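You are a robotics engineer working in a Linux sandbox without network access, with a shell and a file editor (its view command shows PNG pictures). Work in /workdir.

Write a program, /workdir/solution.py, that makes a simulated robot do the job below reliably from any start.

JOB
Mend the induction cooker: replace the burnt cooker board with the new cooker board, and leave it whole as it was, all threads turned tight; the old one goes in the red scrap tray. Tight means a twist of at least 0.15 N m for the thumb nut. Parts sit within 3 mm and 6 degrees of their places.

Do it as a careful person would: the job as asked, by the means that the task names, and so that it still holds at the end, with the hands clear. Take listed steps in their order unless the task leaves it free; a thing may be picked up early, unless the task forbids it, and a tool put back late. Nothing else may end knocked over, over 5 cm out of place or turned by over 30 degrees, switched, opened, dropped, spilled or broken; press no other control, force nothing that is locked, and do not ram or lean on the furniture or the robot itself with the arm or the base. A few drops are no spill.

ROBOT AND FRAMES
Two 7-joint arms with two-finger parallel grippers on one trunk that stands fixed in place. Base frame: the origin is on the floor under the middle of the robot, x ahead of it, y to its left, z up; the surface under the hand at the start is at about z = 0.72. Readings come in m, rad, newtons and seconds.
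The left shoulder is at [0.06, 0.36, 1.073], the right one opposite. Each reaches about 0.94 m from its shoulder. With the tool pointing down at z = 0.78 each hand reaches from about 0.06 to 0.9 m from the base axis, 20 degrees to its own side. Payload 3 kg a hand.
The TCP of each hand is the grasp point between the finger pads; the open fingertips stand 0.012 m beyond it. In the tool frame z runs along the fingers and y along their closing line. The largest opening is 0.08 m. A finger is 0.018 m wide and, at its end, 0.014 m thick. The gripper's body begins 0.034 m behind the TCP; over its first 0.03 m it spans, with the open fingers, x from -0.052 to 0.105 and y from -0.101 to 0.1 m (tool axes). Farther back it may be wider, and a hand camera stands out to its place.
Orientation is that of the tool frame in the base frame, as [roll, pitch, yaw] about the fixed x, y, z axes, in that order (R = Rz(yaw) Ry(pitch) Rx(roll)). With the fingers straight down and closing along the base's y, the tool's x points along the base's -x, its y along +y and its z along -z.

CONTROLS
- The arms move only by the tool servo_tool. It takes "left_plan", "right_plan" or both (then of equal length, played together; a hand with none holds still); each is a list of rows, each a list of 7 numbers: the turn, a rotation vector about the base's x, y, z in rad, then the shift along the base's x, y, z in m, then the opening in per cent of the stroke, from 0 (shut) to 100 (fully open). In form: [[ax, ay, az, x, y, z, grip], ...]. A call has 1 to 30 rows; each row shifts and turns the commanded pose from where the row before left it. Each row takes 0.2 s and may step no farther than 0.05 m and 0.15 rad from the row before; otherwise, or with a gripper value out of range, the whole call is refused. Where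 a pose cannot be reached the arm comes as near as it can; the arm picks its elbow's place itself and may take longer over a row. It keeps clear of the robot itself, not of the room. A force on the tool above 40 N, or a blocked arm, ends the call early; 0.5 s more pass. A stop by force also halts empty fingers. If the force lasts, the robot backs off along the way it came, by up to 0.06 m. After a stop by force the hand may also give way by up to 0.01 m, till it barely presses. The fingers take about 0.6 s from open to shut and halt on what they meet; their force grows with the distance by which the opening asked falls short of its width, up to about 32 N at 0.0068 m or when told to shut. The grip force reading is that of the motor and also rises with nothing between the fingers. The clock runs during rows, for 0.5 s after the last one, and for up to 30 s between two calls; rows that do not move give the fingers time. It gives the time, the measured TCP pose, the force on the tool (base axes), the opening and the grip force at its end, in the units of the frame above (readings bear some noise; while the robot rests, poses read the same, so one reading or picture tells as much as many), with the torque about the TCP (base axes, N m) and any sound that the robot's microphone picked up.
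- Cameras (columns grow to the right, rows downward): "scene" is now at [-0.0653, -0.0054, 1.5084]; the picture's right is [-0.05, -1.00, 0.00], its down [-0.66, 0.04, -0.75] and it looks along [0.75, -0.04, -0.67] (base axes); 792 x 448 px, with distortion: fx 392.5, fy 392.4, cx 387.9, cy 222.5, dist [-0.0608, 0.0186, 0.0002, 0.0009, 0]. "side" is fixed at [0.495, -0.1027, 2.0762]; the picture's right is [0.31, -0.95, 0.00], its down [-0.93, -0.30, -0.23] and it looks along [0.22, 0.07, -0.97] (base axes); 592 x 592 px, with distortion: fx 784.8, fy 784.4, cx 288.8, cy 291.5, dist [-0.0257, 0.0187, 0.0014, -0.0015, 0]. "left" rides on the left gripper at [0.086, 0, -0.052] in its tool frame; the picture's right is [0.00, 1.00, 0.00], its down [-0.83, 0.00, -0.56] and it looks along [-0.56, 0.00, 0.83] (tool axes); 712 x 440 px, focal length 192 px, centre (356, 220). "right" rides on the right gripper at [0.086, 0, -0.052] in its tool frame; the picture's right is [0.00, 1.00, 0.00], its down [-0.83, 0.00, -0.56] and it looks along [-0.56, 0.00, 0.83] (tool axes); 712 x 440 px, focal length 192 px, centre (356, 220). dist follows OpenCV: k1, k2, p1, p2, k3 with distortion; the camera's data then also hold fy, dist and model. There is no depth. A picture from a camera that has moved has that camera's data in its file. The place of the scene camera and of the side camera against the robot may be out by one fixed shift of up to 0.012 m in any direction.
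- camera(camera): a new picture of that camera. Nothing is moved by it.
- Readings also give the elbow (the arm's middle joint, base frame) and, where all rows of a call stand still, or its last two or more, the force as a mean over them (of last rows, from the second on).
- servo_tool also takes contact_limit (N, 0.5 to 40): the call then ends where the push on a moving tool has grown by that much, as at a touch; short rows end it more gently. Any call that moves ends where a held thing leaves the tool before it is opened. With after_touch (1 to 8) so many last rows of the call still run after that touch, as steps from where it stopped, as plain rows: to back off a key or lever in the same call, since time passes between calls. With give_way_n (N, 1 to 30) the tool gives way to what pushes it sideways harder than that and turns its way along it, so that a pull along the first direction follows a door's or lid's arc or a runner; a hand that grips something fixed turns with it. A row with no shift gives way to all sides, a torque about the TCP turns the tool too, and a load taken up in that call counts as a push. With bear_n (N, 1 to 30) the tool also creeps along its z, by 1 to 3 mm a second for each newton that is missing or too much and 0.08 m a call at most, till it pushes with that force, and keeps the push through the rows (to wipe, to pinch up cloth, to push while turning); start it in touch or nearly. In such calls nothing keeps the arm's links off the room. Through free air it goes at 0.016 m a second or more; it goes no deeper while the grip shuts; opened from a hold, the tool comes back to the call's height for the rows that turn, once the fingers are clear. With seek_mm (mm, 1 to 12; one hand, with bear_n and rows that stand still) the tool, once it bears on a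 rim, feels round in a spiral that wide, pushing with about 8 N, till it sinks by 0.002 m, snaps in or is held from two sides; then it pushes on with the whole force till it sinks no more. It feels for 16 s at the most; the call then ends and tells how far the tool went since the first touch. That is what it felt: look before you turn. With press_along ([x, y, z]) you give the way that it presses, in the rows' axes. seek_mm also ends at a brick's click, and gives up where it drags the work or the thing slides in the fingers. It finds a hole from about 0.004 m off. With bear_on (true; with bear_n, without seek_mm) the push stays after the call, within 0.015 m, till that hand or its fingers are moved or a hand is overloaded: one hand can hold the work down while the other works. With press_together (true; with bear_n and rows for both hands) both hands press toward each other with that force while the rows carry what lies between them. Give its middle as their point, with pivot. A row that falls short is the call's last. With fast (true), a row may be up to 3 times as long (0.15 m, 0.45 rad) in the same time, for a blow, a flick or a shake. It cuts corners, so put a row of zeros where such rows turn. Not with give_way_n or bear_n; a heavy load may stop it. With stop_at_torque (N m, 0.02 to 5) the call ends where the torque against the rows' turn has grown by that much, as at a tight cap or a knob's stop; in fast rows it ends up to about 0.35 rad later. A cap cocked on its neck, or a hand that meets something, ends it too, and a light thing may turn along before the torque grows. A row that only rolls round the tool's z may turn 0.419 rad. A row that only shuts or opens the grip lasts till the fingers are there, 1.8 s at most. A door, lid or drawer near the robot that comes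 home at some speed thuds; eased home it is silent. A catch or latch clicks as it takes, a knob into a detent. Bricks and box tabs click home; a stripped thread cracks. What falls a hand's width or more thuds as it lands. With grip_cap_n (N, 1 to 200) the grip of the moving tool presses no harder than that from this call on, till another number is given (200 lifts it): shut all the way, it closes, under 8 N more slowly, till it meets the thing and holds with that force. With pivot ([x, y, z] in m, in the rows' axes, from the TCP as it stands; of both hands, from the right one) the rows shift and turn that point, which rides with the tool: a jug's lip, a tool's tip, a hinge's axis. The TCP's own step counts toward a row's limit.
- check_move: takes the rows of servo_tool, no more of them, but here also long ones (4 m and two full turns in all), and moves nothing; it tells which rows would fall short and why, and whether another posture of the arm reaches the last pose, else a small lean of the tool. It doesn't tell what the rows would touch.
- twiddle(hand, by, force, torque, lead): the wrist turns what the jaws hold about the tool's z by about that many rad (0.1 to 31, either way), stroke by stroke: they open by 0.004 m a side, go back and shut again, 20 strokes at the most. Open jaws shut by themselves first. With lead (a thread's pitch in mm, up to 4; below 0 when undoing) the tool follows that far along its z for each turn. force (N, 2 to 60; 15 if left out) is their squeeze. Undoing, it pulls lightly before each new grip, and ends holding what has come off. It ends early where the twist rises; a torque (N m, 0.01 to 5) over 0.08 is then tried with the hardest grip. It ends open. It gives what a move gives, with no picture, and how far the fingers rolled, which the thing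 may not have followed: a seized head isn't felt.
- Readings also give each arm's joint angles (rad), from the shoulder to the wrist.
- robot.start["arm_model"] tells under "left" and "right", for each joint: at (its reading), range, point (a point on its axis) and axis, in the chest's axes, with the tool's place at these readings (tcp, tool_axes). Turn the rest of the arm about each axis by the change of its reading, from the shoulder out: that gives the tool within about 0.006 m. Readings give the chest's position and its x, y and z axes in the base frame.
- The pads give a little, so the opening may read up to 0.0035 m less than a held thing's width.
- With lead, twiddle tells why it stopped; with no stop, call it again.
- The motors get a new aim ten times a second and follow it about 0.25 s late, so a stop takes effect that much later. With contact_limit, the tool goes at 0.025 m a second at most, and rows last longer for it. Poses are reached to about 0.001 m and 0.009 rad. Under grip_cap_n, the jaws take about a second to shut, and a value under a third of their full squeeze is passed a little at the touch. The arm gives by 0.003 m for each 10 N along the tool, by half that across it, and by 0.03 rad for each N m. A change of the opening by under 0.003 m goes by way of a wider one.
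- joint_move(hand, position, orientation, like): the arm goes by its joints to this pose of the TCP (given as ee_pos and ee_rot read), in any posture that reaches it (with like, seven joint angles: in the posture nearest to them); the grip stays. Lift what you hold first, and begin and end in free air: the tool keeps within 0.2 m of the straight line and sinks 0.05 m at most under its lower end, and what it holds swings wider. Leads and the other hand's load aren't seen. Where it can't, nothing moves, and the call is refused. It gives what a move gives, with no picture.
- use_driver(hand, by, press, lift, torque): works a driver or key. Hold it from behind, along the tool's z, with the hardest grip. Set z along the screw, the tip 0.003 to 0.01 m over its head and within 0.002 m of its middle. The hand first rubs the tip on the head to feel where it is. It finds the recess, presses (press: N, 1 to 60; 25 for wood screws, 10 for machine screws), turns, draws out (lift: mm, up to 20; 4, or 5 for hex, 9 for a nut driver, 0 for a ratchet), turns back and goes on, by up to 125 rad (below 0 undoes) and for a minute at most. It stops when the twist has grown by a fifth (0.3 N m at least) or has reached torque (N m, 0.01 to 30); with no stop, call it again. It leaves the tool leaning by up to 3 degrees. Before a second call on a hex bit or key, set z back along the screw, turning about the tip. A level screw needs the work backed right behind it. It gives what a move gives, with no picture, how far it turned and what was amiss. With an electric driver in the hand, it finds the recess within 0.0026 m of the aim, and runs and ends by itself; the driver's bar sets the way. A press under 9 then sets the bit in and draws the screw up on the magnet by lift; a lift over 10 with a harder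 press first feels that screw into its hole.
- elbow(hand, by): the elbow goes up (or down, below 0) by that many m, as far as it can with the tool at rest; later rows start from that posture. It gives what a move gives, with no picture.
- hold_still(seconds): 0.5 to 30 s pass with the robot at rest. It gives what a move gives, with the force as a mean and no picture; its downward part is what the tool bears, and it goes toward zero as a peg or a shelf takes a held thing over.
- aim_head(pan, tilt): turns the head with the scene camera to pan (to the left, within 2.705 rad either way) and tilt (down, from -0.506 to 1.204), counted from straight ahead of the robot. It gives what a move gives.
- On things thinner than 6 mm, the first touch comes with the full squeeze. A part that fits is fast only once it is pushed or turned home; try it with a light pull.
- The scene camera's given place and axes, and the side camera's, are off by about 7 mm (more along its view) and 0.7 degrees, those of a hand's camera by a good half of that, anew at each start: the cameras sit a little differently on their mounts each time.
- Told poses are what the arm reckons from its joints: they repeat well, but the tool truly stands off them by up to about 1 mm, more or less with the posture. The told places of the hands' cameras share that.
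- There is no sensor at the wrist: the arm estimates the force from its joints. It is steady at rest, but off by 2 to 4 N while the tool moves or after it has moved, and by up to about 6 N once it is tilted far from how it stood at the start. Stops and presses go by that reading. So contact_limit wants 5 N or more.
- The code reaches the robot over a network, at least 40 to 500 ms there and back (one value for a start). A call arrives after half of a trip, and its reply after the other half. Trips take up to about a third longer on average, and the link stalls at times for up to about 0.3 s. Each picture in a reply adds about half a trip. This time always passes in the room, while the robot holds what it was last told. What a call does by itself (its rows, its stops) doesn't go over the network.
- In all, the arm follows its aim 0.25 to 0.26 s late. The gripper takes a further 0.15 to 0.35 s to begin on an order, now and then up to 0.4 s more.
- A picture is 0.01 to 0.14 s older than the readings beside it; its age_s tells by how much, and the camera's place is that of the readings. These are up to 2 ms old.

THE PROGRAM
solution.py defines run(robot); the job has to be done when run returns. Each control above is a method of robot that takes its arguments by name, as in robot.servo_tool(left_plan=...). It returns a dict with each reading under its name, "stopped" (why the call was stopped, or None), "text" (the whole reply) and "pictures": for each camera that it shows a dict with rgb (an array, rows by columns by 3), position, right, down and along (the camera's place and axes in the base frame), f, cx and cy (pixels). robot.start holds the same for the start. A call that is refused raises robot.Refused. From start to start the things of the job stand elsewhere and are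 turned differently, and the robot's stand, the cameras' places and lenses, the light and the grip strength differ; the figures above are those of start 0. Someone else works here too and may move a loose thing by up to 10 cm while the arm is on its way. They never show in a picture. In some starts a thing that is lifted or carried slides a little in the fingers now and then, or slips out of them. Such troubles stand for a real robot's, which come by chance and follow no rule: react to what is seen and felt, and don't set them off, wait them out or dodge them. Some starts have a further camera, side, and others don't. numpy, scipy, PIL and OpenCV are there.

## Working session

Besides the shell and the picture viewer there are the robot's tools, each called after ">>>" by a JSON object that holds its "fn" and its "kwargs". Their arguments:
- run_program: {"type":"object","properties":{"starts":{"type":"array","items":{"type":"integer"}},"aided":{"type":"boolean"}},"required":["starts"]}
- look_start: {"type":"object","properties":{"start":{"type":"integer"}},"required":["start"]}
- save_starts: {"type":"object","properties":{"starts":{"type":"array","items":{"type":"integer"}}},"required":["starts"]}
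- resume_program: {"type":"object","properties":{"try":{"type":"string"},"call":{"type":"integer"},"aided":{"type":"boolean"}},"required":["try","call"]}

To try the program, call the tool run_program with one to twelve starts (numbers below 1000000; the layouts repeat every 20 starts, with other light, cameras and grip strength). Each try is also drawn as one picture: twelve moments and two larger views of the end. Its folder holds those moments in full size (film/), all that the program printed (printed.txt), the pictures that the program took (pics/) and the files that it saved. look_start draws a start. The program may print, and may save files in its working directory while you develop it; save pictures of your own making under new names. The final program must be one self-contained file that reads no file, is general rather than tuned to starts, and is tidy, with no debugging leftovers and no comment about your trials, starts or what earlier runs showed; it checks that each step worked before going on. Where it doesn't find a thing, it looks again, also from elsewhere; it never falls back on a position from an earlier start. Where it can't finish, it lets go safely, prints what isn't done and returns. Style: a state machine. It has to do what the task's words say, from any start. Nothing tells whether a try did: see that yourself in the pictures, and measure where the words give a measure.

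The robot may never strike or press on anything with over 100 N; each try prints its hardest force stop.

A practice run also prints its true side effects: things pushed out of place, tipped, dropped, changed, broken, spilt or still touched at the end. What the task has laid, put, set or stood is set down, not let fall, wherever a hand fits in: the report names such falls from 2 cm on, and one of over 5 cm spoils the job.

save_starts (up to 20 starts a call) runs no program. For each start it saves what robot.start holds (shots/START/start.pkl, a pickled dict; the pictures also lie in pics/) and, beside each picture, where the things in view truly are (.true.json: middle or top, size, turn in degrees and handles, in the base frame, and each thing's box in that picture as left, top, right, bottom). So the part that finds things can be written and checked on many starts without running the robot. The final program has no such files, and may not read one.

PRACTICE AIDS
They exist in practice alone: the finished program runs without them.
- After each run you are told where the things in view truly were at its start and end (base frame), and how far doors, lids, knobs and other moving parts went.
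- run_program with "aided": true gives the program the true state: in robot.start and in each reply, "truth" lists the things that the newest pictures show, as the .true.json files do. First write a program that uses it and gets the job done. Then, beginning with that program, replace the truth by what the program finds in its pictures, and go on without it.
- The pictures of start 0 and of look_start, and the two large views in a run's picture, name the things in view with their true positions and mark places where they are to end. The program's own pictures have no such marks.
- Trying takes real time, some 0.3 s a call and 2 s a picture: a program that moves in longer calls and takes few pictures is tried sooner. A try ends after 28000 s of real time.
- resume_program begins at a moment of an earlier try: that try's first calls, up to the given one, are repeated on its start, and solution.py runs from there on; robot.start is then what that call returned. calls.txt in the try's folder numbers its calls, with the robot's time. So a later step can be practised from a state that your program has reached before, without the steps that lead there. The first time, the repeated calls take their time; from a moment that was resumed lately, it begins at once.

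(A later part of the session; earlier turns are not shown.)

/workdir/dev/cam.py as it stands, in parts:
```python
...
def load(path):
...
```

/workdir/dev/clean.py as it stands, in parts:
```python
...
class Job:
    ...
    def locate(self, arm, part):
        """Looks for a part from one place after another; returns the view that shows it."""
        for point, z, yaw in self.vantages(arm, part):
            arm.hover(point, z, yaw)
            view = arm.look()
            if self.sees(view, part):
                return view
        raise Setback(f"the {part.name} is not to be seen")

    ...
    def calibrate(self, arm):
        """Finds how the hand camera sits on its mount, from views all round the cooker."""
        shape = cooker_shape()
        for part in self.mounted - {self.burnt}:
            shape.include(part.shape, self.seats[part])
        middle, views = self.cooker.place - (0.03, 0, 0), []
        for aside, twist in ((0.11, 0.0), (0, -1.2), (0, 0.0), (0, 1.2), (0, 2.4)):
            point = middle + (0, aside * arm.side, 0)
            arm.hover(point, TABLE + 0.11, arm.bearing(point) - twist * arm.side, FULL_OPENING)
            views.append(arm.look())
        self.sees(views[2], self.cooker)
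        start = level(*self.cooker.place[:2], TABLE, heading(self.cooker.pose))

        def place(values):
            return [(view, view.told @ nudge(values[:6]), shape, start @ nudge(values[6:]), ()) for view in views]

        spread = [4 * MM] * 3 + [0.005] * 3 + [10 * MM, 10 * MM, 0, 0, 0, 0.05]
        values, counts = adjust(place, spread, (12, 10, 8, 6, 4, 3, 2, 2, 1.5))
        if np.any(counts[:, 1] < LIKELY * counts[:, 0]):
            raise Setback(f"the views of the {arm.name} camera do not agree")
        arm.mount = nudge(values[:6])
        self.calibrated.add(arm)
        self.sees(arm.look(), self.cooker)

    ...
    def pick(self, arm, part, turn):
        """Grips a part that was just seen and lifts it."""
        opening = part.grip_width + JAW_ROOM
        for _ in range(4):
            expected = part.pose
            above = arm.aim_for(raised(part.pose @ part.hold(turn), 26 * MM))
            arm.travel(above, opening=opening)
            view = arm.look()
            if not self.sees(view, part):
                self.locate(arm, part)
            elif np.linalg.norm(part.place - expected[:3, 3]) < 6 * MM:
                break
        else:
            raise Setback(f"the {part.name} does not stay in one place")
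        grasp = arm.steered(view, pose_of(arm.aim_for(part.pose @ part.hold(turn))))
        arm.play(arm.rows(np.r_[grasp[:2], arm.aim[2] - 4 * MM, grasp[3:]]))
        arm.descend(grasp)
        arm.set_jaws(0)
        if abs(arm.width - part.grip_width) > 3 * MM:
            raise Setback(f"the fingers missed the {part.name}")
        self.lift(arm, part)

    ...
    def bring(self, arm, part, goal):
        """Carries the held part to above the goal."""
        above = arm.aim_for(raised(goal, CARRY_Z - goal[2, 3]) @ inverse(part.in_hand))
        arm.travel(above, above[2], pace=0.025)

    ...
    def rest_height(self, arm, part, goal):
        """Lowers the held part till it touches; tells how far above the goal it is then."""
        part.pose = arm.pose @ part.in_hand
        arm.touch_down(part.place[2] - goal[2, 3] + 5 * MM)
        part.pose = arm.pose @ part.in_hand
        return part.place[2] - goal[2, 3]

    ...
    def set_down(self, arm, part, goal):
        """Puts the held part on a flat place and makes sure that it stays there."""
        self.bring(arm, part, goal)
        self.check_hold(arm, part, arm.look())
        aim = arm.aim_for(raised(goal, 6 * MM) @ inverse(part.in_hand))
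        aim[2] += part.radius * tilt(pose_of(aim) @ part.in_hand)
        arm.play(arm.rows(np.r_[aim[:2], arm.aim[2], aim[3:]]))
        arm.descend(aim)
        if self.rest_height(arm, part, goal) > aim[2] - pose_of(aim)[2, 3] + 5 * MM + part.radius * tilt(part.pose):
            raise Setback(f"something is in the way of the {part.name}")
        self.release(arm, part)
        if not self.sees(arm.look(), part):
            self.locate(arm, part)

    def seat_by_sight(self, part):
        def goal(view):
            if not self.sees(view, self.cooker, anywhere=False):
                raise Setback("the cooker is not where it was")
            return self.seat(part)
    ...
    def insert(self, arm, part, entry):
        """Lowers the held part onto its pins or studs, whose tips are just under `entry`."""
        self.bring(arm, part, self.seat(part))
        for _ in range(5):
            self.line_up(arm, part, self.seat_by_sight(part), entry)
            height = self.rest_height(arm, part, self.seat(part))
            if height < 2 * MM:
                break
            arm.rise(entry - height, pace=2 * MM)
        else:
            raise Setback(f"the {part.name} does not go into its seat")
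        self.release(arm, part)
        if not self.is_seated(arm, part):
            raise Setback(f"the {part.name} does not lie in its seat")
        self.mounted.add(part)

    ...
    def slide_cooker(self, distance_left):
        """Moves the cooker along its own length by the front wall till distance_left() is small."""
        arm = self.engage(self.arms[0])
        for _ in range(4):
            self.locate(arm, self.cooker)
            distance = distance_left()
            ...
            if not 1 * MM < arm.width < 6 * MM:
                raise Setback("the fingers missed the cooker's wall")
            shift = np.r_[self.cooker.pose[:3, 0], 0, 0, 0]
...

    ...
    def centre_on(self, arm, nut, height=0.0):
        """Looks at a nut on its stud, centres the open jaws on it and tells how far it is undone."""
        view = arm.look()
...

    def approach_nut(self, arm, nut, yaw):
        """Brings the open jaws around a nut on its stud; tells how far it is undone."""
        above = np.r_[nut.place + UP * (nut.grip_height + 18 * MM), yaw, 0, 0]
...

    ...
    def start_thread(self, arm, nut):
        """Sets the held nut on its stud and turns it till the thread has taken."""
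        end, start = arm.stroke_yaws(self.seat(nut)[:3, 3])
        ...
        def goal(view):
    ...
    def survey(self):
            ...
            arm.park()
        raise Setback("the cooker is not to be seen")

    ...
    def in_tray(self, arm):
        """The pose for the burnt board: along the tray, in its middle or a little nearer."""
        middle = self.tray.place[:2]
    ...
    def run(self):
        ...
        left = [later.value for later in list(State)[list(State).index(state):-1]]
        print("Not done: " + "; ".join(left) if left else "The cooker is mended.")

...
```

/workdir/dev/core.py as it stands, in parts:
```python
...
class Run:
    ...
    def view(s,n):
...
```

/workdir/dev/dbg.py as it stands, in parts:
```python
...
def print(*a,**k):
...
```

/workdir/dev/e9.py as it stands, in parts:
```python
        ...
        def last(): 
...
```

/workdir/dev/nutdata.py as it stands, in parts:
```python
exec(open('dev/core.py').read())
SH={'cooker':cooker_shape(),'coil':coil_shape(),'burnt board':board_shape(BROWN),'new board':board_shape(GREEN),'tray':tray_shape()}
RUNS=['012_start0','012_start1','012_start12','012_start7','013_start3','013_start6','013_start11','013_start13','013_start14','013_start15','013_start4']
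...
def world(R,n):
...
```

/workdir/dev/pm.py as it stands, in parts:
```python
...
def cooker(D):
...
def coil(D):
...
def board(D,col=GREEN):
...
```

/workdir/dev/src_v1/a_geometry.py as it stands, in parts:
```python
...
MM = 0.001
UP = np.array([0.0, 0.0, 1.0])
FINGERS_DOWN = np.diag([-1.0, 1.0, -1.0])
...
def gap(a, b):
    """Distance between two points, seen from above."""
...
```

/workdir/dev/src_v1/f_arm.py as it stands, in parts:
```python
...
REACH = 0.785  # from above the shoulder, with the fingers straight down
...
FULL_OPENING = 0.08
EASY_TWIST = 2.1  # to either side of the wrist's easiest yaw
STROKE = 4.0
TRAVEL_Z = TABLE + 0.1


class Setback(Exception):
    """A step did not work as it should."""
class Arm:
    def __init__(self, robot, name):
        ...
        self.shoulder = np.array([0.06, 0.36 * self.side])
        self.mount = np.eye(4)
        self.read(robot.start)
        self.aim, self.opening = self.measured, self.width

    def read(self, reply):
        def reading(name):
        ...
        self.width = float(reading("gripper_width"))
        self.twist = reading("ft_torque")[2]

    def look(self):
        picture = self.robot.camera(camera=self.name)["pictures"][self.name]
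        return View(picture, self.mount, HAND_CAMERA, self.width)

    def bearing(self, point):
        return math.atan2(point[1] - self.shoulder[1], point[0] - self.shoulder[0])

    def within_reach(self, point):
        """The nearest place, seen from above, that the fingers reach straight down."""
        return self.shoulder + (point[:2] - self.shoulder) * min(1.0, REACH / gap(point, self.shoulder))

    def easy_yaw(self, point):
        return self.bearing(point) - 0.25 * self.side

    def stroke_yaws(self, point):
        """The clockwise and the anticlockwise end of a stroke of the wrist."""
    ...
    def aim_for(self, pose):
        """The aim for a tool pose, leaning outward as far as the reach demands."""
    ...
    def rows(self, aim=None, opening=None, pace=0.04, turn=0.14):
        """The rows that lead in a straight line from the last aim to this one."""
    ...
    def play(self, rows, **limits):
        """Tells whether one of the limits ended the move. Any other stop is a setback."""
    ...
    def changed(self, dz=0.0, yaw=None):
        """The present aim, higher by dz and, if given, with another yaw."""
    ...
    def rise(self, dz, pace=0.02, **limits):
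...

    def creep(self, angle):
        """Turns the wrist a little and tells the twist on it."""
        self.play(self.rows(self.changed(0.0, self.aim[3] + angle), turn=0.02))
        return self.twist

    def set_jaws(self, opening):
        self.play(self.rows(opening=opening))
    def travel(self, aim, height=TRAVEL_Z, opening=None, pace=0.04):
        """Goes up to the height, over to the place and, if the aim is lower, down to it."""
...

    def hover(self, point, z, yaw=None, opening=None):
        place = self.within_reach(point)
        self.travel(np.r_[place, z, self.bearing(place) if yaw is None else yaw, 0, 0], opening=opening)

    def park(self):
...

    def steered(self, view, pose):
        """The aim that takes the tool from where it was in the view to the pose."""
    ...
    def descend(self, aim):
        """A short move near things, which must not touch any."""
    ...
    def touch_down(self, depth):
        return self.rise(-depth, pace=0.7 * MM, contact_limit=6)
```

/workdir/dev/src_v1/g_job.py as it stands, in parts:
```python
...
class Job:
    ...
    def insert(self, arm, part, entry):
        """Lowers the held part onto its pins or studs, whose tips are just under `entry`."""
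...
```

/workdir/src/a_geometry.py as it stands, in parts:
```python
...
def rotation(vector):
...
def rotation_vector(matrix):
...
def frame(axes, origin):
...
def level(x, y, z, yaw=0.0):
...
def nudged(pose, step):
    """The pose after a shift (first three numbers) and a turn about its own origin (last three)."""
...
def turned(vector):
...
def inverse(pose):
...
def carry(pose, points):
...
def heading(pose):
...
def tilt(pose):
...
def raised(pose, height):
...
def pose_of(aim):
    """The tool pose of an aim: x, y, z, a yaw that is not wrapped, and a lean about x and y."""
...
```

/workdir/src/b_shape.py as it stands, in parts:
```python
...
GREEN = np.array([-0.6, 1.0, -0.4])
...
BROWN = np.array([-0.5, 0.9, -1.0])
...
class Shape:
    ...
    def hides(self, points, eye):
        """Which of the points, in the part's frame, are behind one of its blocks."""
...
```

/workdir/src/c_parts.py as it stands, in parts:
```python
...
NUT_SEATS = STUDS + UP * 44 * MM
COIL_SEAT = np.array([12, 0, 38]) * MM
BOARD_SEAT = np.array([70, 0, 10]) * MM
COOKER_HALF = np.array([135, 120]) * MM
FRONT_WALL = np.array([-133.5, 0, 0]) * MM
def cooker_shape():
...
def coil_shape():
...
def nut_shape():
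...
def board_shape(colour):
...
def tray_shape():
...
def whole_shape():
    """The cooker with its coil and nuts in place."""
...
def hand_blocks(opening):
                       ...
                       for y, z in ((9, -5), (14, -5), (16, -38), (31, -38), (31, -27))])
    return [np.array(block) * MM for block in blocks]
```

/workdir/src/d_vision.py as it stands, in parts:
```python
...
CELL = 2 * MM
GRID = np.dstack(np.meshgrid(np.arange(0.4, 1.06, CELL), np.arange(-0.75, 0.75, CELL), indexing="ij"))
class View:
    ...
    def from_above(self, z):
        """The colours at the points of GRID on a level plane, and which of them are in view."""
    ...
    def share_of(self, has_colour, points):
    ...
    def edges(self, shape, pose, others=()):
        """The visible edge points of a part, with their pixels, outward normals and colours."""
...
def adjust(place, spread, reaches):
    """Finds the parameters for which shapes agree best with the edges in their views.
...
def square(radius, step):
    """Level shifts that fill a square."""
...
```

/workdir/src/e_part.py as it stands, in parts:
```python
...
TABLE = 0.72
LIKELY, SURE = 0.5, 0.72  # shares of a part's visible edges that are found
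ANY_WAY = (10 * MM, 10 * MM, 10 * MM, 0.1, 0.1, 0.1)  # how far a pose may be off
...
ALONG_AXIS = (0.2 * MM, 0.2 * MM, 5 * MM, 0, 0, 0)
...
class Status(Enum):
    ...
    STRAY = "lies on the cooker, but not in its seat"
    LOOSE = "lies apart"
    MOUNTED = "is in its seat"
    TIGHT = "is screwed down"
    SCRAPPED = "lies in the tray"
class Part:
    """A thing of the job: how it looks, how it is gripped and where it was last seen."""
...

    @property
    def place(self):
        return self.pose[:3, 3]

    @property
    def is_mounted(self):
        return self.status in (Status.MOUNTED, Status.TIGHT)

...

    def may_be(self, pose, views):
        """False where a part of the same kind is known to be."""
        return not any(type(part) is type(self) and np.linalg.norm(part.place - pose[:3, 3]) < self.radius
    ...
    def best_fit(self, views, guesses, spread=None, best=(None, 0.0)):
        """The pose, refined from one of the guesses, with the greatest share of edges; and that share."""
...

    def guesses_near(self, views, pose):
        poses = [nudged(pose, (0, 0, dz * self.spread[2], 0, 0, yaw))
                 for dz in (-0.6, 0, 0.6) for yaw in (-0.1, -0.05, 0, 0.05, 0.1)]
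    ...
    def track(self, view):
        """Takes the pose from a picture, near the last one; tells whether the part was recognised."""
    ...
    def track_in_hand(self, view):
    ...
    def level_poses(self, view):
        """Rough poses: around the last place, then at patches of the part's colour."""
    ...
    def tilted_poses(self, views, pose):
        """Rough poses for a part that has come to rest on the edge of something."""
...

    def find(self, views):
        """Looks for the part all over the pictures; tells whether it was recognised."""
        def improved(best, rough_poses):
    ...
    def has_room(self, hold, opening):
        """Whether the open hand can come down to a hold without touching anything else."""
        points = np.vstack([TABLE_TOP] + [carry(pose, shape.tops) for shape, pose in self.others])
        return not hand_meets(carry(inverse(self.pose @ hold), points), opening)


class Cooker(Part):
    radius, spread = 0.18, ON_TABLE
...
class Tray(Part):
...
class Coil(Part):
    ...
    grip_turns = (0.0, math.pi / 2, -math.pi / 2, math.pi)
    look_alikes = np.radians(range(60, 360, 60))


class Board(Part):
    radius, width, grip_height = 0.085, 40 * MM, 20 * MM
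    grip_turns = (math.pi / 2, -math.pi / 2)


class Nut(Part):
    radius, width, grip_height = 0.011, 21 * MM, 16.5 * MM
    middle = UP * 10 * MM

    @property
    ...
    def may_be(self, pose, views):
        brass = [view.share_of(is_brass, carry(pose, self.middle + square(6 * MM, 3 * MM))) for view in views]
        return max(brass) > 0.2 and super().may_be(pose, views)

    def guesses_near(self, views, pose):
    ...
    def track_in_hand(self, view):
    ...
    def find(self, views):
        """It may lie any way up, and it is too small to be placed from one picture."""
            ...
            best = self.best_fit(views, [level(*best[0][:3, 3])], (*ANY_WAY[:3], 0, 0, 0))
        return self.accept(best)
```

```bash
cd /workdir; python - <<'E'
s=open('/workdir/src/e_part.py').read()
s=s.replace('''        brass = [view.share_of(is_brass, carry(pose, self.middle + square(6 * MM, 3 * MM))) for view in views]
        return max(brass) > 0.2 and super().may_be(pose, views)
''','''        """False where it does not look like brass, or would be inside something else."""
        middle = carry(pose, self.middle)
        brass = [view.share_of(is_brass, carry(pose, self.middle + square(6 * MM, 3 * MM))) for view in views]
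        offsets = self.surroundings - middle
        inside = (np.hypot(*offsets.T[:2]) < 8 * MM) & (offsets[:, 2] > -1.5 * MM)
        return max(brass) > 0.2 and not inside.any()
''')
s=s.replace('''    def may_be(self, pose, views):
        """False where a part''','''    @property
    def surroundings(self):
        """Points all over the table and the tops of the other parts."""
        return np.vstack([TABLE_TOP] + [carry(pose, shape.tops) for shape, pose in self.others])

    def may_be(self, pose, views):
        """False where a part''')
s=s.replace('''        points = np.vstack([TABLE_TOP] + [carry(pose, shape.tops) for shape, pose in self.others])
        return not hand_meets(carry(inverse(self.pose @ hold), points), opening)''','''        return not hand_meets(carry(inverse(self.pose @ hold), self.surroundings), opening)''')
s=s.replace('''LIKELY, SURE =''','''TABLE_TOP = np.insert(GRID[::4, ::4].reshape(-1, 2), 2, TABLE, axis=1)
LIKELY, SURE =''')
open('/workdir/src/e_part.py','w').write(s)
E
cat > dev/t.py <<'E'
exec(open('dev/nutdata.py').read())
import time
acc=Part.accept
def accept(s,fit,least=LIKELY): s.last=fit; return acc(s,fit,least)
Part.accept=accept
def feat(g,vs):
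    p=g.last[0]
    if p is None: return '-'
    return '%.2f b%s n%s'%(g.last[1],[round(float(v.share_of(is_brass,carry(p,g.middle+square(6*MM,3*MM)))),1) for v in vs],[len(v.edges(g.shape,p,g.others)[0]) for v in vs])
for name in RUNS[int(sys.argv[1])::2]:
    R=Run(name); r=[r for r in R.recs if not np.allclose(r['mount'],np.eye(4),atol=1e-6)][0]; P,nuts=world(R,r['n']); M=r['mount']
    C=level(*r['pose'][:2,3],TABLE,heading(r['pose'])); P['cooker'].pose=C; P['coil'].pose=C@level(*COIL_SEAT); P['burnt board'].pose=C@level(*BOARD_SEAT)
    for nut,s in zip(nuts,NUT_SEATS): nut.pose=C@level(*s)
    vs=[R.view(n) for n in sorted(R.files) if n<r['n']][-4:][::1]; vs=[vs[0],vs[2],vs[3]]
    for v in vs: v.pose=v.told@M
    print(name,len(nuts[0].shape.edges))
    for k in (2,3):
        g=Nut(nuts[0].parts,'nut',nut_shape(),is_brass); g.pose=C; t=time.time(); ok=g.find(vs[:k]); f=feat(g,vs[:k]); nuts[0].parts.remove(g)
        print('   ghost %s %s %.0fs'%(f,(carry(inverse(C),carry(g.last[0],g.middle))*1e3).round() if g.last[0] is not None else '',time.time()-t))
    out=[]
    for nut in nuts:
        p=nut.pose; nut.status=Status.LOST; nut.pose=level(.03,-.03,0)@p; ok=nut.find(vs)
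        out.append('%s e%.1f t%.0f'%(feat(nut,vs),np.linalg.norm(nut.place-p[:3,3])*1e3,math.degrees(tilt(nut.pose)))); nut.pose=p; nut.status=Status.LOOSE
    print('  ',' | '.join(out),flush=True)
E
export OMP_NUM_THREADS=1; python dev/t.py 0 > /tmp/o0 & python dev/t.py 1 > /tmp/o1; wait; cat /tmp/o0 /tmp/o1
```

```text
012_start0 112
   ghost 0.46 b[0.9, 1.0] n[66, 68] [-122.   70.   18.] 7s
   ghost 0.44 b[0.0, 0.1, 0.3] n[84, 73, 54] [ 67. -37.  62.] 13s
   0.83 b[1.0, 1.0, 0.8] n[73, 64, 42] e0.5 t0 | 0.81 b[1.0, 1.0, 1.0] n[62, 68, 70] e0.2 t0 | 0.83 b[1.0, 0.1, 1.0] n[72, 34, 66] e0.4 t0
012_start12 112
   ghost 0.48 b[0.9, 1.0] n[71, 20] [-114.   34.   19.] 6s
   ghost 0.47 b[0.0, 0.1, 0.3] n[85, 73, 55] [ 65. -39.  63.] 17s
   0.81 b[0.9, 1.0, 0.8] n[73, 64, 46] e0.6 t0 | 0.86 b[1.0, 1.0, 1.0] n[62, 68, 70] e0.7 t0 | 0.84 b[1.0, 0.2, 1.0] n[72, 30, 67] e0.8 t0
013_start3 112
   ghost 0.49 b[1.0, 0.9] n[71, 12] [-114.   31.   18.] 8s
   ghost 0.55 b[0.8, 0.0, 1.0] n[75, 0, 75] [  31. -165.   26.] 15s
   0.74 b[0.9, 1.0, 0.5] n[74, 65, 23] e0.5 t0 | 0.83 b[1.0, 1.0, 1.0] n[62, 68, 71] e0.3 t0 | 0.81 b[1.0, 0.3, 1.0] n[72, 29, 66] e0.8 t0
013_start11 112
   ghost 0.49 b[1.0, 1.0] n[62, 11] [-115.   29.   17.] 6s
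   ghost 0.38 b[0.6, 0.0, 0.0] n[69, 44, 69] [-123.   30.   25.] 13s
   0.83 b[0.8, 0.9, 0.6] n[73, 65, 34] e0.5 t0 | 0.85 b[1.0, 1.0, 1.0] n[62, 68, 71] e0.6 t0 | 0.87 b[1.0, 0.2, 1.0] n[72, 31, 66] e0.3 t0
013_start14 112
   ghost 0.31 b[1.0, 0.8] n[42, 63] [-113.  -72.   18.] 7s
   ghost 0.50 b[0.3, 0.0, 0.4] n[81, 0, 54] [  48. -182.   22.] 12s
   0.75 b[0.9, 0.9, 0.8] n[73, 64, 42] e0.3 t0 | 0.84 b[1.0, 0.9, 1.0] n[62, 69, 70] e0.5 t0 | 0.83 b[1.0, 0.0, 0.9] n[72, 19, 67] e0.7 t0
013_start4 112
   ghost 0.49 b[0.9, 1.0] n[57, 66] [-122.   68.   17.] 7s
   ghost 0.45 b[0.0, 0.8, 0.0] n[30, 63, 0] [ 97. -38.  29.] 11s
   0.78 b[1.0, 1.0, 0.1] n[74, 67, 16] e0.2 t0 | 0.87 b[1.0, 1.0, 0.9] n[62, 68, 69] e0.4 t0 | 0.87 b[0.9, 0.2, 1.0] n[72, 47, 68] e0.2 t0
012_start1 112
   ghost 0.50 b[0.8, 1.0] n[61, 66] [-122.   68.   17.] 7s
   ghost 0.49 b[0.3, 0.0, 0.5] n[81, 0, 76] [-127. -250.    4.] 14s
   0.80 b[1.0, 1.0, 1.0] n[73, 63, 52] e0.4 t0 | 0.84 b[1.0, 1.0, 1.0] n[62, 68, 70] e0.4 t0 | 0.85 b[1.0, 0.0, 1.0] n[72, 15, 68] e0.4 t0
012_start7 112
   ghost 0.48 b[0.4, 0.0] n[83, 75] [321. 102.  41.] 8s
   ghost 0.48 b[0.4, 0.0, 0.0] n[83, 75, 0] [321. 102.  41.] 17s
   0.86 b[1.0, 0.9, 0.4] n[73, 67, 31] e0.8 t0 | 0.86 b[1.0, 1.0, 1.0] n[62, 69, 71] e1.0 t0 | 0.83 b[0.9, 0.0, 0.9] n[72, 0, 70] e0.7 t0
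013_start6 112
   ghost 0.30 b[0.9, 0.9] n[72, 49] [-115.   24.   23.] 6s
   ghost 0.38 b[0.6, 1.0, 0.8] n[63, 68, 67] [-108.  -76.   17.] 13s
   0.84 b[0.8, 0.9, 0.8] n[73, 65, 42] e0.7 t0 | 0.86 b[1.0, 1.0, 1.0] n[62, 69, 71] e0.8 t0 | 0.86 b[1.0, 0.1, 0.9] n[72, 27, 68] e0.5 t0
013_start13 112
   ghost 0.42 b[1.0, 1.0] n[65, 12] [-115.   30.   18.] 7s
   ghost 0.42 b[0.0, 0.1, 0.4] n[82, 73, 62] [ 66. -41.  61.] 16s
   0.84 b[1.0, 1.0, 1.0] n[73, 62, 56] e0.7 t0 | 0.84 b[1.0, 1.0, 1.0] n[62, 69, 71] e0.8 t0 | 0.86 b[1.0, 0.1, 1.0] n[72, 10, 68] e0.4 t0
013_start15 112
   ghost 0.37 b[1.0, 1.0] n[65, 11] [-109.   29.   18.] 7s
   ghost 0.36 b[1.0, 1.0, 0.0] n[65, 11, 70] [-109.   29.   18.] 11s
   0.75 b[1.0, 1.0, 0.4] n[73, 66, 19] e0.8 t0 | 0.87 b[1.0, 1.0, 1.0] n[61, 68, 70] e0.6 t0 | 0.73 b[1.0, 0.0, 0.9] n[72, 48, 69] e1.4 t0
```

```bash
cd /workdir; python - <<'E'
s=open('/workdir/src/e_part.py').read()
a=s.index('        middle = carry(pose, self.middle)\n'); b=s.index('    def guesses_near(self, views, pose):\n        return search')
s=s[:a]+'''        brass = [view.share_of(is_brass, carry(pose, self.middle + square(6 * MM, 3 * MM))) > 0.25 for view in views]
        points = carry(pose, self.shape.edges[:, :3])
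        inside = points[:, 2] < TABLE - 2 * MM
        for shape, other in self.others:
            inside |= shape.hides(carry(inverse(other), points), UP)
        return (len(views) == 1 or sum(brass) > 1) and inside.mean() < 0.15

'''+s[b:]
s=s.replace('''    @property
    def surroundings(self):
        """Points all over the table and the tops of the other parts."""
        return np.vstack([TABLE_TOP] + [carry(pose, shape.tops) for shape, pose in self.others])

''','')
s=s.replace('''        return not hand_meets(carry(inverse(self.pose @ hold), self.surroundings), opening)''','''        points = np.vstack([TABLE_TOP] + [carry(pose, shape.tops) for shape, pose in self.others])
        return not hand_meets(carry(inverse(self.pose @ hold), points), opening)''')
open('/workdir/src/e_part.py','w').write(s)
E
export OMP_NUM_THREADS=1; python dev/t.py 0 > /tmp/o0 & python dev/t.py 1 > /tmp/o1; wait; cat /tmp/o0 /tmp/o1 | grep ghost | cut -c1-90;  cat /tmp/o0 /tmp/o1 | grep '|' | sed 's/b\[[^]]*\] n\[[^]]*\]//g'
```

```text
   ghost 0.32 b[1.0, 0.9] n[75, 75] [-108.  -55.   23.] 6s
   ghost 0.32 b[0.0, 0.3, 0.5] n[75, 75, 68] [ 63. -44.  58.] 12s
   ghost 0.28 b[0.6, 1.0] n[68, 72] [-108.  -67.   27.] 6s
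   ghost 0.42 b[0.6, 1.0, 0.8] n[72, 74, 65] [-106.  -69.   20.] 16s
   ghost 0.34 b[0.8, 0.9] n[67, 75] [-109.  -68.   20.] 8s
   ghost 0.55 b[0.8, 0.0, 1.0] n[75, 0, 75] [  31. -165.   26.] 14s
   ghost -  6s
   ghost 0.37 b[0.2, 1.0, 0.9] n[72, 74, 75] [-102.  -66.   24.] 13s
   ghost -  6s
   ghost 0.50 b[0.3, 0.0, 0.4] n[81, 0, 54] [  48. -182.   22.] 11s
   ghost -  7s
   ghost 0.39 b[0.0, 0.6, 0.5] n[68, 65, 76] [-99.  49.  27.] 12s
   ghost -  7s
   ghost 0.42 b[0.8, 0.0, 1.0] n[63, 0, 63] [-125. -255.   13.] 13s
   ghost 0.39 b[0.3, 0.3] n[77, 74] [314. 102.  43.] 7s
   ghost 0.39 b[0.3, 0.3, 0.0] n[77, 74, 0] [314. 102.  43.] 17s
   ghost 0.30 b[0.9, 0.9] n[72, 49] [-115.   24.   23.] 6s
   ghost 0.38 b[0.4, 0.5, 0.6] n[70, 78, 74] [-105.  -71.   18.] 13s
   ghost -  7s
   ghost 0.38 b[0.2, 0.5, 0.7] n[71, 81, 74] [-104.  -70.   19.] 16s
   ghost 0.37 b[0.7, 0.4] n[67, 75] [-109.  -66.   24.] 7s
   ghost 0.28 b[1.0, 1.0, 0.1] n[69, 18, 53] [-112.   27.   23.] 10s
   0.83  e0.5 t0 | 0.81  e0.2 t0 | 0.83  e0.4 t0
   0.81  e0.6 t0 | 0.86  e0.7 t0 | 0.84  e0.8 t0
   0.74  e0.5 t0 | 0.83  e0.3 t0 | 0.81  e0.8 t0
   0.83  e0.5 t0 | 0.85  e0.6 t0 | 0.87  e0.3 t0
   0.75  e0.3 t0 | 0.84  e0.5 t0 | 0.83  e0.7 t0
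   0.78  e0.2 t0 | 0.87  e0.4 t0 | 0.87  e0.2 t0
   0.80  e0.4 t0 | 0.84  e0.4 t0 | 0.85  e0.4 t0
   0.86  e0.8 t0 | 0.86  e1.0 t0 | 0.83  e0.7 t0
   0.84  e0.7 t0 | 0.86  e0.8 t0 | 0.86  e0.5 t0
   0.84  e0.7 t0 | 0.84  e0.8 t0 | 0.86  e0.4 t0
   0.75  e0.8 t0 | 0.87  e0.6 t0 | 0.73  e1.4 t0
```

```bash
cd /workdir; python - <<'E'
def sub(f,*pairs):
    s=open('/workdir/src/'+f).read()
    for a,b in pairs:
        assert s.count(a)==1,(f,a,s.count(a)); s=s.replace(a,b)
    open('/workdir/src/'+f,'w').write(s)

sub('c_parts.py',('''    return [np.array(block) * MM for block in blocks]
''','''    return [np.array(block) * MM for block in blocks]


def hand_meets(points, width, opening):
    """Whether the hand, coming along its z and closing to the width, runs into points in its frame."""
    x, y, z = points.T / MM
    fingers = (np.abs(x) < 10.5) & (np.abs(y) > width / 2 / MM)
    fingers &= z < np.interp(np.abs(y) - opening / 2 / MM, (15.5, 16, 32, 33), (13, -4, -26, -1000))
    return np.any(fingers | (x > -53) & (x < 106) & (np.abs(y) < 102) & (z < -33))
'''))

s=open('/workdir/src/e_part.py').read()
a=s.index('    def find(self, views):\n        """Looks for'); b=s.index('class Cooker(Part)')
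s=s[:a]+'''    def find(self, views, least):
        """Looks for the part all over the pictures; tells whether it was recognised."""
        def improved(best, rough_poses):
            for rough in rough_poses:
                best = self.best_fit(views, self.guesses_near(views, rough), best=best)
                if best[1] > SURE:
                    break
            return best

        best = improved((None, 0.0), self.level_poses(views[-1]))
        for rough in (best[0], self.pose):
            if rough is not None and best[1] < SURE and self.spread is ANY_WAY and len(views) > 1:
                best = improved(best, self.tilted_poses(views, rough))
        if best[0] is not None:
            best = self.best_fit(views, [best[0] @ level(0, 0, 0, yaw) for yaw in self.look_alikes], best=best)
        return self.accept(best, least)

    def fits_seat(self, error):
        """Whether a pose, given in the frame of the seat, is that of a mounted part."""
        return np.linalg.norm(error[:3, 3]) < 2.5 * MM and np.linalg.norm(rotation_vector(error[:3, :3])) < 0.035

    def holds(self):
        """The poses of the tool, in the part's frame, with which the part can be put in its seat."""
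        return [pose_of((0, 0, self.grip_height, turn, 0, 0)) for turn in self.grip_turns]

    def makeshift_holds(self):
        """Tool poses and widths that serve only to lay the part down anew."""
        return []

    def has_room(self, tool, width, opening):
        points = np.vstack([TABLE_TOP] + [carry(pose, shape.tops) for shape, pose in self.others])
        return not hand_meets(carry(inverse(tool), points), width, opening)

    def lying(self):
        """How the held part can be laid on a level plane through the origin."""
        return np.eye(4)


'''+s[b:]
s=s.replace('''    middle = UP * 10 * MM
''','''    grip_turns = np.radians(range(0, 360, 15))
    middle, thickness = UP * 10 * MM, 14.5 * MM
    pitches = np.radians([-24, 45])  # of the tool, with which the hand stays off the table
''')
s=s.replace('''    def find(self, views):
        """It may lie''','''    def find(self, views, least):
        """It may lie''').replace('''        return self.accept(best)
''','''        return self.accept(best, least + 0.05)

    def fits_seat(self, error):
        return math.hypot(*error[:2, 3]) < 3 * MM and -2 * MM < error[2, 3] < 9 * MM and tilt(error) < 0.2

    def makeshift_holds(self):
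        """By the rim, so that pitching the tool will right it; failing that, by the two faces."""
        axis, middle = self.pose[:3, 2], carry(self.pose, self.middle)
        yaw, flat = math.atan2(-axis[1], -axis[0]), abs(axis[2]) > 0.9
        rim = self.grip_turns if flat else (0, math.pi)
        ways = [(turn, max(self.pitches[0], -tilt(self.pose)), self.width) for turn in (rim if flat else (0,))]
        ways += [(turn, 0, self.width) for turn in rim]
        if abs(axis[2]) < 0.2:
            middle = carry(self.pose, UP * 9 * MM)
            ways += [(turn, 0, self.thickness) for turn in (math.pi / 2, -math.pi / 2)]
        return [(pose_of((*middle, yaw + turn, 0, 0)) @ turned((0, pitch, 0)) @ level(aside * MM, 0, -back * MM), width)
                for turn, pitch, width in ways
                for aside in (0, -3, 3, -6, 6) for back in ((6.5, 9, 12) if flat else (6.5, 9))]

    def lying(self):
        """As nearly upright as the hand can lay it, and leaning, if at all, toward -x."""
        x, _, z = self.in_hand[:3, 2]
        pitch = np.clip(math.atan2(x, -z) * math.hypot(x, z), *self.pitches)
        pose = frame(FINGERS_DOWN @ rotation((0, pitch, 0)) @ self.in_hand[:3, :3], (0, 0, 0))
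        if tilt(pose) < 0.03:
            return np.eye(4)
        lowest = carry(pose, self.shape.edges[:, :3])[:, 2].min()
        return level(0, 0, -lowest, -math.atan2(-pose[1, 2], -pose[0, 2])) @ pose
''')
s=s.replace('''    LOOSE = "lies apart"
''','''    LOOSE = "lies apart"
    HELD = "is in a hand"
''')
open('/workdir/src/e_part.py','w').write(s)

sub('f_arm.py',
('TRAVEL_Z = TABLE + 0.1\n','TRAVEL_Z = TABLE + 0.12\n'),
('''        self.mount = np.eye(4)
        self.read(robot.start)
        self.aim, self.opening = self.measured, self.width
''','''        self.mount = np.eye(4)  # of the hand camera, against its told pose
        self.table_view = None
        self.load, self.load_width = None, 0.0
        self.read(robot.start)
        self.aim, self.opening = self.measured, FULL_OPENING
'''),
('''        self.twist = reading("ft_torque")[2]
''','''        self.twist = reading("ft_torque")[2]
        if self.load:
            self.load.pose = self.pose @ self.load.in_hand

    def take(self, part):
        part.status, part.in_hand = Status.HELD, inverse(self.pose) @ part.pose
        self.load, self.load_width = part, self.width

    def give_up_load(self, status):
        self.load.status, self.load = status, None

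    @property
    def is_holding(self):
        return self.load is not None and self.width > 0.6 * self.load_width
'''),
('''    def within_reach(self, point):''','''    def reaches(self, point, beyond=0.0):
        return gap(point, self.shoulder) < REACH + beyond

    def within_reach(self, point):'''),
('''    def creep(self, angle):
        """Turns the wrist a little and tells the twist on it."""
        self.play(self.rows(self.changed(0.0, self.aim[3] + angle), turn=0.02))
        return self.twist

''',''),
('''    def hover(self, point, z, yaw=None, opening=None):
        place = self.within_reach(point)
        self.travel(np.r_[place, z, self.bearing(place) if yaw is None else yaw, 0, 0], opening=opening)
''','''    def look_from(self, point, z, twist=0.0):
        """A picture from above a point, with the wrist twisted so much toward the other arm."""
        place = self.within_reach(point)
        self.travel(np.r_[place, z, self.bearing(place) - twist * self.side, 0, 0], opening=None if self.load else FULL_OPENING)
        return self.look()
'''),
('''    def steered(self, view, pose):''','''    def look_over_table(self):
        self.park()
        self.table_view = self.look()

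    def steered(self, view, pose):'''),
('''        return self.rise(-depth, pace=0.7 * MM, contact_limit=6)
''','''        return self.rise(-depth, pace=0.7 * MM, contact_limit=6)

    def regrip(self, yaw, dz=0.0):
        """Opens the jaws a little and turns them back round a nut."""
        self.play(self.rows(opening=Nut.width + 8 * MM) + self.rows(self.changed(dz, yaw), turn=0.41))

    def comes_free(self):
        """Pulls lightly at the gripped nut. A nut on its thread holds the hand back."""
        z = self.measured[2]
        self.rise(2.6 * MM, pace=1.3 * MM)
        free = self.measured[2] - z > 1.7 * MM
        if not free:
            self.rise(-2.6 * MM)
        return free

    def felt_twist(self):
        """Shuts the jaws on a nut and turns on in small steps; tells the twist that the nut stood against."""
        def creep():
            self.play(self.rows(self.changed(0.0, self.aim[3] - 0.04), turn=0.02))
            return self.twist

        idle = np.mean([creep() for _ in range(7)])
        self.set_jaws(0)
        return np.convolve([creep() - idle for _ in range(16)], np.ones(3) / 3, "valid").max()
'''))
E
cat > src/g_job.py <<'E'


# --------------------------------------------------------------- workplace

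SWEEP = ((0.76, 0.28), (0.76, -0.28), (0.72, 0.0), (0.6, 0.3), (0.6, -0.3), (0.72, 0.42), (0.72, -0.42))
TABLE_SPAN = (-0.48, 0.6)  # to the right and the left of the cooker, where parts may be laid


class Workplace:
    """What is known of the things on the table, and how to look for them."""

    def __init__(self, robot):
        self.arms = Arm(robot, "right"), Arm(robot, "left")
        self.parts = []
        self.cooker = Cooker(self.parts, "cooker", cooker_shape(), is_copper)
        self.tray = Tray(self.parts, "tray", tray_shape(), is_red)
        self.board = Board(self.parts, "new board", board_shape(GREEN), is_green, BOARD_SEAT)
        self.burnt = Board(self.parts, "burnt board", board_shape(BROWN), is_brown, BOARD_SEAT)
        self.coil = Coil(self.parts, "coil", coil_shape(), is_copper, COIL_SEAT)
        self.nuts = [Nut(self.parts, f"{which} thumb nut", nut_shape(), is_brass, seat)
                     for which, seat in zip(("right", "front", "left"), NUT_SEATS)]

    def engage(self, arm):
        for other in self.arms:
            if other is not arm:
                other.park()
        return arm

    def arm_for(self, *points):
        """The arm that is nearer to the points, with the other one out of the way."""
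        return self.engage(min(self.arms, key=lambda arm: max(gap(p, arm.shoulder) for p in points) + 0.03 * arm.side))

    def seat(self, part):
        return self.cooker.pose @ level(*part.seat)

    def is_over_cooker(self, part, margin=0.0):
        return np.all(np.abs(carry(inverse(self.cooker.pose), part.place)[:2]) < COOKER_HALF + margin)

    def move_cooker(self, pose):
        """Notes a new pose of the cooker; all that is in it goes along."""
        pose = level(*pose[:3, 3], heading(pose))
        for part in self.parts[2:]:
            if part.pose is not None and part.status is not Status.HELD and self.is_over_cooker(part):
                part.pose = pose @ inverse(self.cooker.pose) @ part.pose
        self.cooker.pose = pose

    def sees(self, part, views, anywhere=False):
        """Takes the pose of a part from the pictures, if they show it."""
        before = part.pose
        seen = part.status is not Status.LOST and part.track(views[-1])
        seen = seen or anywhere and part.find(views, LIKELY if len(views) > 1 else SURE)
        if seen and part is self.cooker:
            part.pose, after = before, part.pose
            self.move_cooker(after)
        return seen

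    def check_cooker(self, view):
        if not self.sees(self.cooker, [view]):
            raise Setback("the cooker is not where it was")

    def status_by_place(self, part):
        if part.seat is None:
            return Status.LOOSE
        if part.fits_seat(inverse(self.seat(part)) @ part.pose):
            return Status.MOUNTED
        if part is self.burnt and gap(part.place, self.tray.place) < 0.04 and part.place[2] < TABLE + 9 * MM:
            return Status.SCRAPPED
        return Status.STRAY if self.is_over_cooker(part, 0.7 * part.radius) else Status.LOOSE

    def out_of_reach(self, part, why):
        """The setback for a part that cannot be had. With a nut, the coil may be to blame."""
        coil_is_in = self.coil.status in (Status.MOUNTED, Status.STRAY)
        part.status = Status.BURIED if part in self.nuts and coil_is_in else Status.LOST
        return Setback(f"the {part.name} {why}")

    def locate(self, arm, part):
        """Looks for a part at its last place and then all over the table, each time from three sides."""
        places = [(np.array([x, y * arm.side]), TRAVEL_Z + 0.05) for x, y in SWEEP]
        if part.pose is not None:
            places = [(part.place, TRAVEL_Z)] + sorted(places, key=lambda place: gap(place[0], part.place))
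        for point, z in places:
            viewer = arm if arm.load or arm.reaches(point, 0.1) and point[1] * arm.side > -0.25 else self.arm_for(point)
            views = []
            for twist in (0.0, 1.6, -1.2):
                views.append(self.engage(viewer).look_from(point, z, twist))
                if self.sees(part, views, anywhere=True):
                    if part.seat is not None and self.is_over_cooker(part):
                        self.check_cooker(views[-1])
                    part.status = self.status_by_place(part)
                    self.engage(arm)
                    return
                part.status = Status.LOST
        raise self.out_of_reach(part, "is not to be seen")

    def first_sight(self):
        """Finds the cooker as a whole, before the cameras' mounts are known."""
        whole = Cooker([], "cooker", whole_shape(), is_copper)
        whole.spread = ANY_WAY
        for point in sorted(SWEEP, key=lambda point: abs(point[1])):
            for twist in (0.0, 1.6):
                if whole.find([self.arm_for(point).look_from(np.array(point), TRAVEL_Z + 0.07, twist)], LIKELY + 0.1):
                    return level(*whole.place[:2], TABLE, heading(whole.pose))
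        raise Setback("the cooker is not to be seen")

    def calibrate(self, arm, rough):
        """Finds how the hand camera sits on its mount, from views all round the cooker; tells the cooker's pose."""
        shape = whole_shape()
        views = [self.engage(arm).look_from(rough[:3, 3] + (-0.03, aside * arm.side, 0), TRAVEL_Z, twist)
                 for aside, twist in ((0.11, 0.0), (0, -1.2), (0, 0.0), (0, 1.2), (0, 2.4))]

        def place(values):
            mount = nudged(np.eye(4), values[:6])
            return [(view, view.told @ mount, shape, nudged(rough, values[6:]), ()) for view in views]

        spread = [4 * MM] * 3 + [0.005] * 3 + [10 * MM, 10 * MM, 0, 0, 0, 0.05]
        values, counts = adjust(place, spread, (12, 10, 8, 6, 4, 3, 2, 2, 1.5))
        if np.any(counts[:, 1] < LIKELY * counts[:, 0]):
            raise Setback(f"the views of the {arm.name} camera do not agree")
        arm.mount = nudged(np.eye(4), values[:6])
        return nudged(rough, values[6:])

    def bare_table(self, arm):
        """Which points of GRID showed nothing but the table's top, up to the height of a low thing."""
        bare = np.ones(GRID.shape[:2], bool)
        for z in (TABLE, TABLE + 25 * MM):
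            colours, shown = arm.table_view.from_above(z)
            colours = cv2.GaussianBlur(colours, (0, 0), 1.0) + 4.0
            own_side = np.linalg.norm(GRID - (0.7, 0.35 * arm.side), axis=2) < 0.25
            ratios = np.log(colours / np.median(colours[shown & own_side], axis=0))
            bare &= shown & (np.ptp(ratios, axis=2) < 0.3) & (ratios.mean(2) > -0.75)
        return bare

    def free_spot(self, arm, part, avoid=()):
        """The nearest bare place beside the cooker that has room for the part."""
        room = max(part.radius + 5 * MM, 0.04)
        bare = self.bare_table(arm)
        for other in part.neighbours:
            corners = carry(other.pose, other.shape.edges[:, :3])[:, 1::-1]
            outline = cv2.convexHull(np.int32((corners - GRID[0, 0, ::-1]) / CELL))
            bare &= cv2.fillConvexPoly(np.zeros(bare.shape, np.uint8), outline, 1) == 0
        usable = CELL * cv2.distanceTransform(np.uint8(bare), cv2.DIST_L2, 5) > room
        usable &= np.linalg.norm(GRID - arm.shoulder, axis=2) < REACH - 0.03
        x, y, _ = np.moveaxis(carry(inverse(self.cooker.pose), np.insert(GRID, 2, TABLE, axis=2)), 2, 0)
        usable &= (y * arm.side > COOKER_HALF[1] + max(room, 0.09)) & (y > TABLE_SPAN[0]) & (y < TABLE_SPAN[1])
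        for point in avoid:
            usable &= np.linalg.norm(GRID - point[:2], axis=2) > 0.04
        if not usable.any():
            raise Setback(f"there is no room to lay the {part.name} down")
        return GRID[usable][(np.abs(y) + 2 * np.abs(x + 0.03))[usable].argmin()]


# ---------------------------------------------------------------- handling

CARRY_Z = TABLE + 64 * MM  # underside of a carried part, clear of all on the cooker
JAW_ROOM = 14 * MM
PITCH = 1 * MM
ADVANCE = PITCH * STROKE / math.tau
TIGHT = 0.2  # N m, with a margin over the 0.15 asked for


class Handling(Workplace):
    """Picking up, laying down, inserting and screwing, each checked by sight or by feel."""

    def grip_for(self, arm, part, goal=None):
        """A tool pose, width and opening to pick a part with, and to put it at the goal, if one is given."""
        def strain(hold):
            return max(1.0, *(arm.strain(pose @ hold) for pose in (part.pose, goal) if pose is not None))

        grips = [(part.pose @ hold, part.width) for hold in sorted(part.holds(), key=strain)
                 if strain(hold) < EASY_TWIST and tilt(part.pose) < 0.65]
        if goal is None:
            grips += [(tool, width) for tool, width in part.makeshift_holds() if arm.strain(tool) < EASY_TWIST]
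        elif not arm.reaches(part.place, 15 * MM):
            return None
        for room in (JAW_ROOM, JAW_ROOM / 2):
            for tool, width in grips:
                tool = pose_of(arm.aim_for(tool))
                if part.has_room(tool, width, width + room):
                    return tool, width, width + room
        return None

    def pick(self, arm, part, grip):
        """Takes a part that was just seen, after a last look from right above it."""
        if grip is None:
            raise self.out_of_reach(part, "lies where the fingers cannot get at it")
        tool, width, opening = grip
        hold = inverse(part.pose) @ tool
        height = max(26 * MM, TABLE + 76 * MM - tool[2, 3] if part.status is Status.STRAY else 0.0)
        arm.travel(arm.aim_for(raised(tool, height)), opening=opening)
        view = arm.look()
        if not self.sees(part, [view]):
            part.status = Status.LOST
            raise Setback(f"the {part.name} is not where it was")
        grasp = arm.steered(view, part.pose @ hold)
        arm.play(arm.rows(np.r_[grasp[:2], arm.aim[2] - 4 * MM, grasp[3:]]))
        arm.descend(grasp)
        arm.set_jaws(0)
        if abs(arm.width - width) > 3 * MM:
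            part.status = Status.LOST
            raise Setback(f"the fingers missed the {part.name}")
        self.lift(arm, part)

    def lift(self, arm, part):
        arm.take(part)
        try:
            arm.rise(15 * MM, pace=2 * MM)
        except Setback:
            arm.give_up_load(Status.LOST)
            raise
        self.check_hold(arm)

    def check_hold(self, arm, strictly=True):
        """Measures how the held part lies in the fingers; returns the picture."""
        part, view = arm.load, arm.look()
        if not arm.is_holding:
            raise Setback(f"the {part.name} has slipped out of the fingers")
        if part.track_in_hand(view):
            part.in_hand = inverse(view.tool) @ part.pose
        elif strictly:
            raise Setback(f"the {part.name} does not lie in the fingers as it should")
        return view

    def bring(self, arm, goal):
        """Carries the held part to above the goal."""
        part = arm.load
        above = arm.aim_for(raised(goal, CARRY_Z - goal[2, 3]) @ inverse(part.in_hand))
        swing = part.radius * math.sin(min(tilt(part.pose), 1.0))
        arm.travel(above, above[2] + (swing if swing > 3 * MM else 0.0), pace=0.025)

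    def rest_height(self, arm, goal):
        """Lowers the held part till it touches; tells how far above the goal it is then."""
        arm.touch_down(arm.load.place[2] - goal[2, 3] + 5 * MM)
        return arm.load.place[2] - goal[2, 3]

    def release(self, arm, status):
        opening = arm.load_width + JAW_ROOM
        arm.give_up_load(status)
        arm.set_jaws(opening)
        arm.rise(30 * MM, pace=6 * MM)

    def set_down(self, arm, goal):
        """Puts the held part on a flat place and looks how it lies there."""
        part = arm.load
        self.bring(arm, goal)
        self.check_hold(arm, strictly=False)
        aim = arm.aim_for(raised(goal, 6 * MM) @ inverse(part.in_hand))
        sag = part.radius * tilt(inverse(goal) @ pose_of(aim) @ part.in_hand)
        aim[2] += sag
        arm.play(arm.rows(np.r_[aim[:2], arm.aim[2], aim[3:]]))
        arm.descend(aim)
        if self.rest_height(arm, goal) > 5 * MM + sag:
            raise Setback(f"something is in the way of the {part.name}")
        self.release(arm, Status.LOOSE if tilt(goal) < 0.1 else Status.LOST)
        self.locate(arm, part)

    def lay_down(self, arm, avoid=()):
        """Lays the held part on a free spot, turned so that it can be picked for its seat."""
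        part = arm.load
        spot = self.free_spot(arm, part, avoid)
        wanted = min(part.holds(), key=lambda hold: max(1.0, arm.strain(self.seat(part) @ hold)))

        def trouble(yaw):
            tool = level(*spot, TABLE, yaw) @ part.lying() @ inverse(part.in_hand)
            cramped = not part.has_room(raised(tool, 2 * MM), arm.load_width, arm.load_width + JAW_ROOM)
            return max(1.0, arm.strain(tool), arm.strain(level(*spot, TABLE, yaw) @ wanted)) + 0.05 * abs(yaw) + cramped

        self.set_down(arm, level(*spot, TABLE, min(np.radians(range(-180, 180, 15)), key=trouble)) @ part.lying())

    def lay_aside(self, arm, part):
        arm.look_over_table()
        self.free_spot(arm, part)
        self.locate(arm, part)
        self.pick(arm, part, self.grip_for(arm, part))
        self.lay_down(arm)

    def fetch(self, part):
        """Picks a part for its seat and returns the arm. One that lies badly is only laid down anew."""
        arm = self.arm_for(part.place, self.seat(part)[:3, 3])
        self.locate(arm, self.cooker)
        self.locate(arm, part)
        grip = self.grip_for(arm, part, self.seat(part))
        if grip is None:
            return self.lay_aside(arm, part)
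        self.pick(arm, part, grip)
        return arm

    def line_up(self, arm, height):
        """Steers the held part, by sight, to a height straight above its seat."""
        part = arm.load
        rim = part.radius * np.array([(1, 0, 0), (0, 1, 0), (-1, 0, 0), (0, -1, 0)])
        for step in range(6):
            view = self.check_hold(arm)
            self.check_cooker(view)
            target = raised(self.seat(part), height)
            if part in self.nuts:
                target = level(*target[:3, 3], heading(part.pose))
            miss = carry(target, rim) - carry(part.pose, rim)
            if np.linalg.norm(miss[:, :2], axis=1).max() < (0.35 + 0.1 * step) * MM and np.abs(miss).max() < 1.5 * MM:
                return
            aim = arm.steered(view, target @ inverse(part.in_hand))
            if arm.aim[2] - aim[2] > 3 * MM:
                arm.play(arm.rows(np.r_[aim[:2], arm.aim[2], aim[3:]], pace=0.01))
            arm.descend(aim)

    def insert(self, arm, entry):
        """Lowers the held part onto its pins or studs, whose tips are just under `entry`."""
        part = arm.load
        self.bring(arm, self.seat(part))
        for _ in range(5):
            self.line_up(arm, entry)
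            height = self.rest_height(arm, self.seat(part))
            if height < 2 * MM:
                self.release(arm, Status.STRAY)
                return self.locate(arm, part)
            arm.rise(entry - height, pace=2 * MM)
        raise Setback(f"the {part.name} does not go into its seat")

    def slide_cooker(self, arm, distance):
        """Moves the cooker along its own length by the front wall."""
        grasp = arm.aim_for(self.cooker.pose @ pose_of((*FRONT_WALL[:2], 34.5 * MM, -arm.side * math.pi / 2, 0, 0)))
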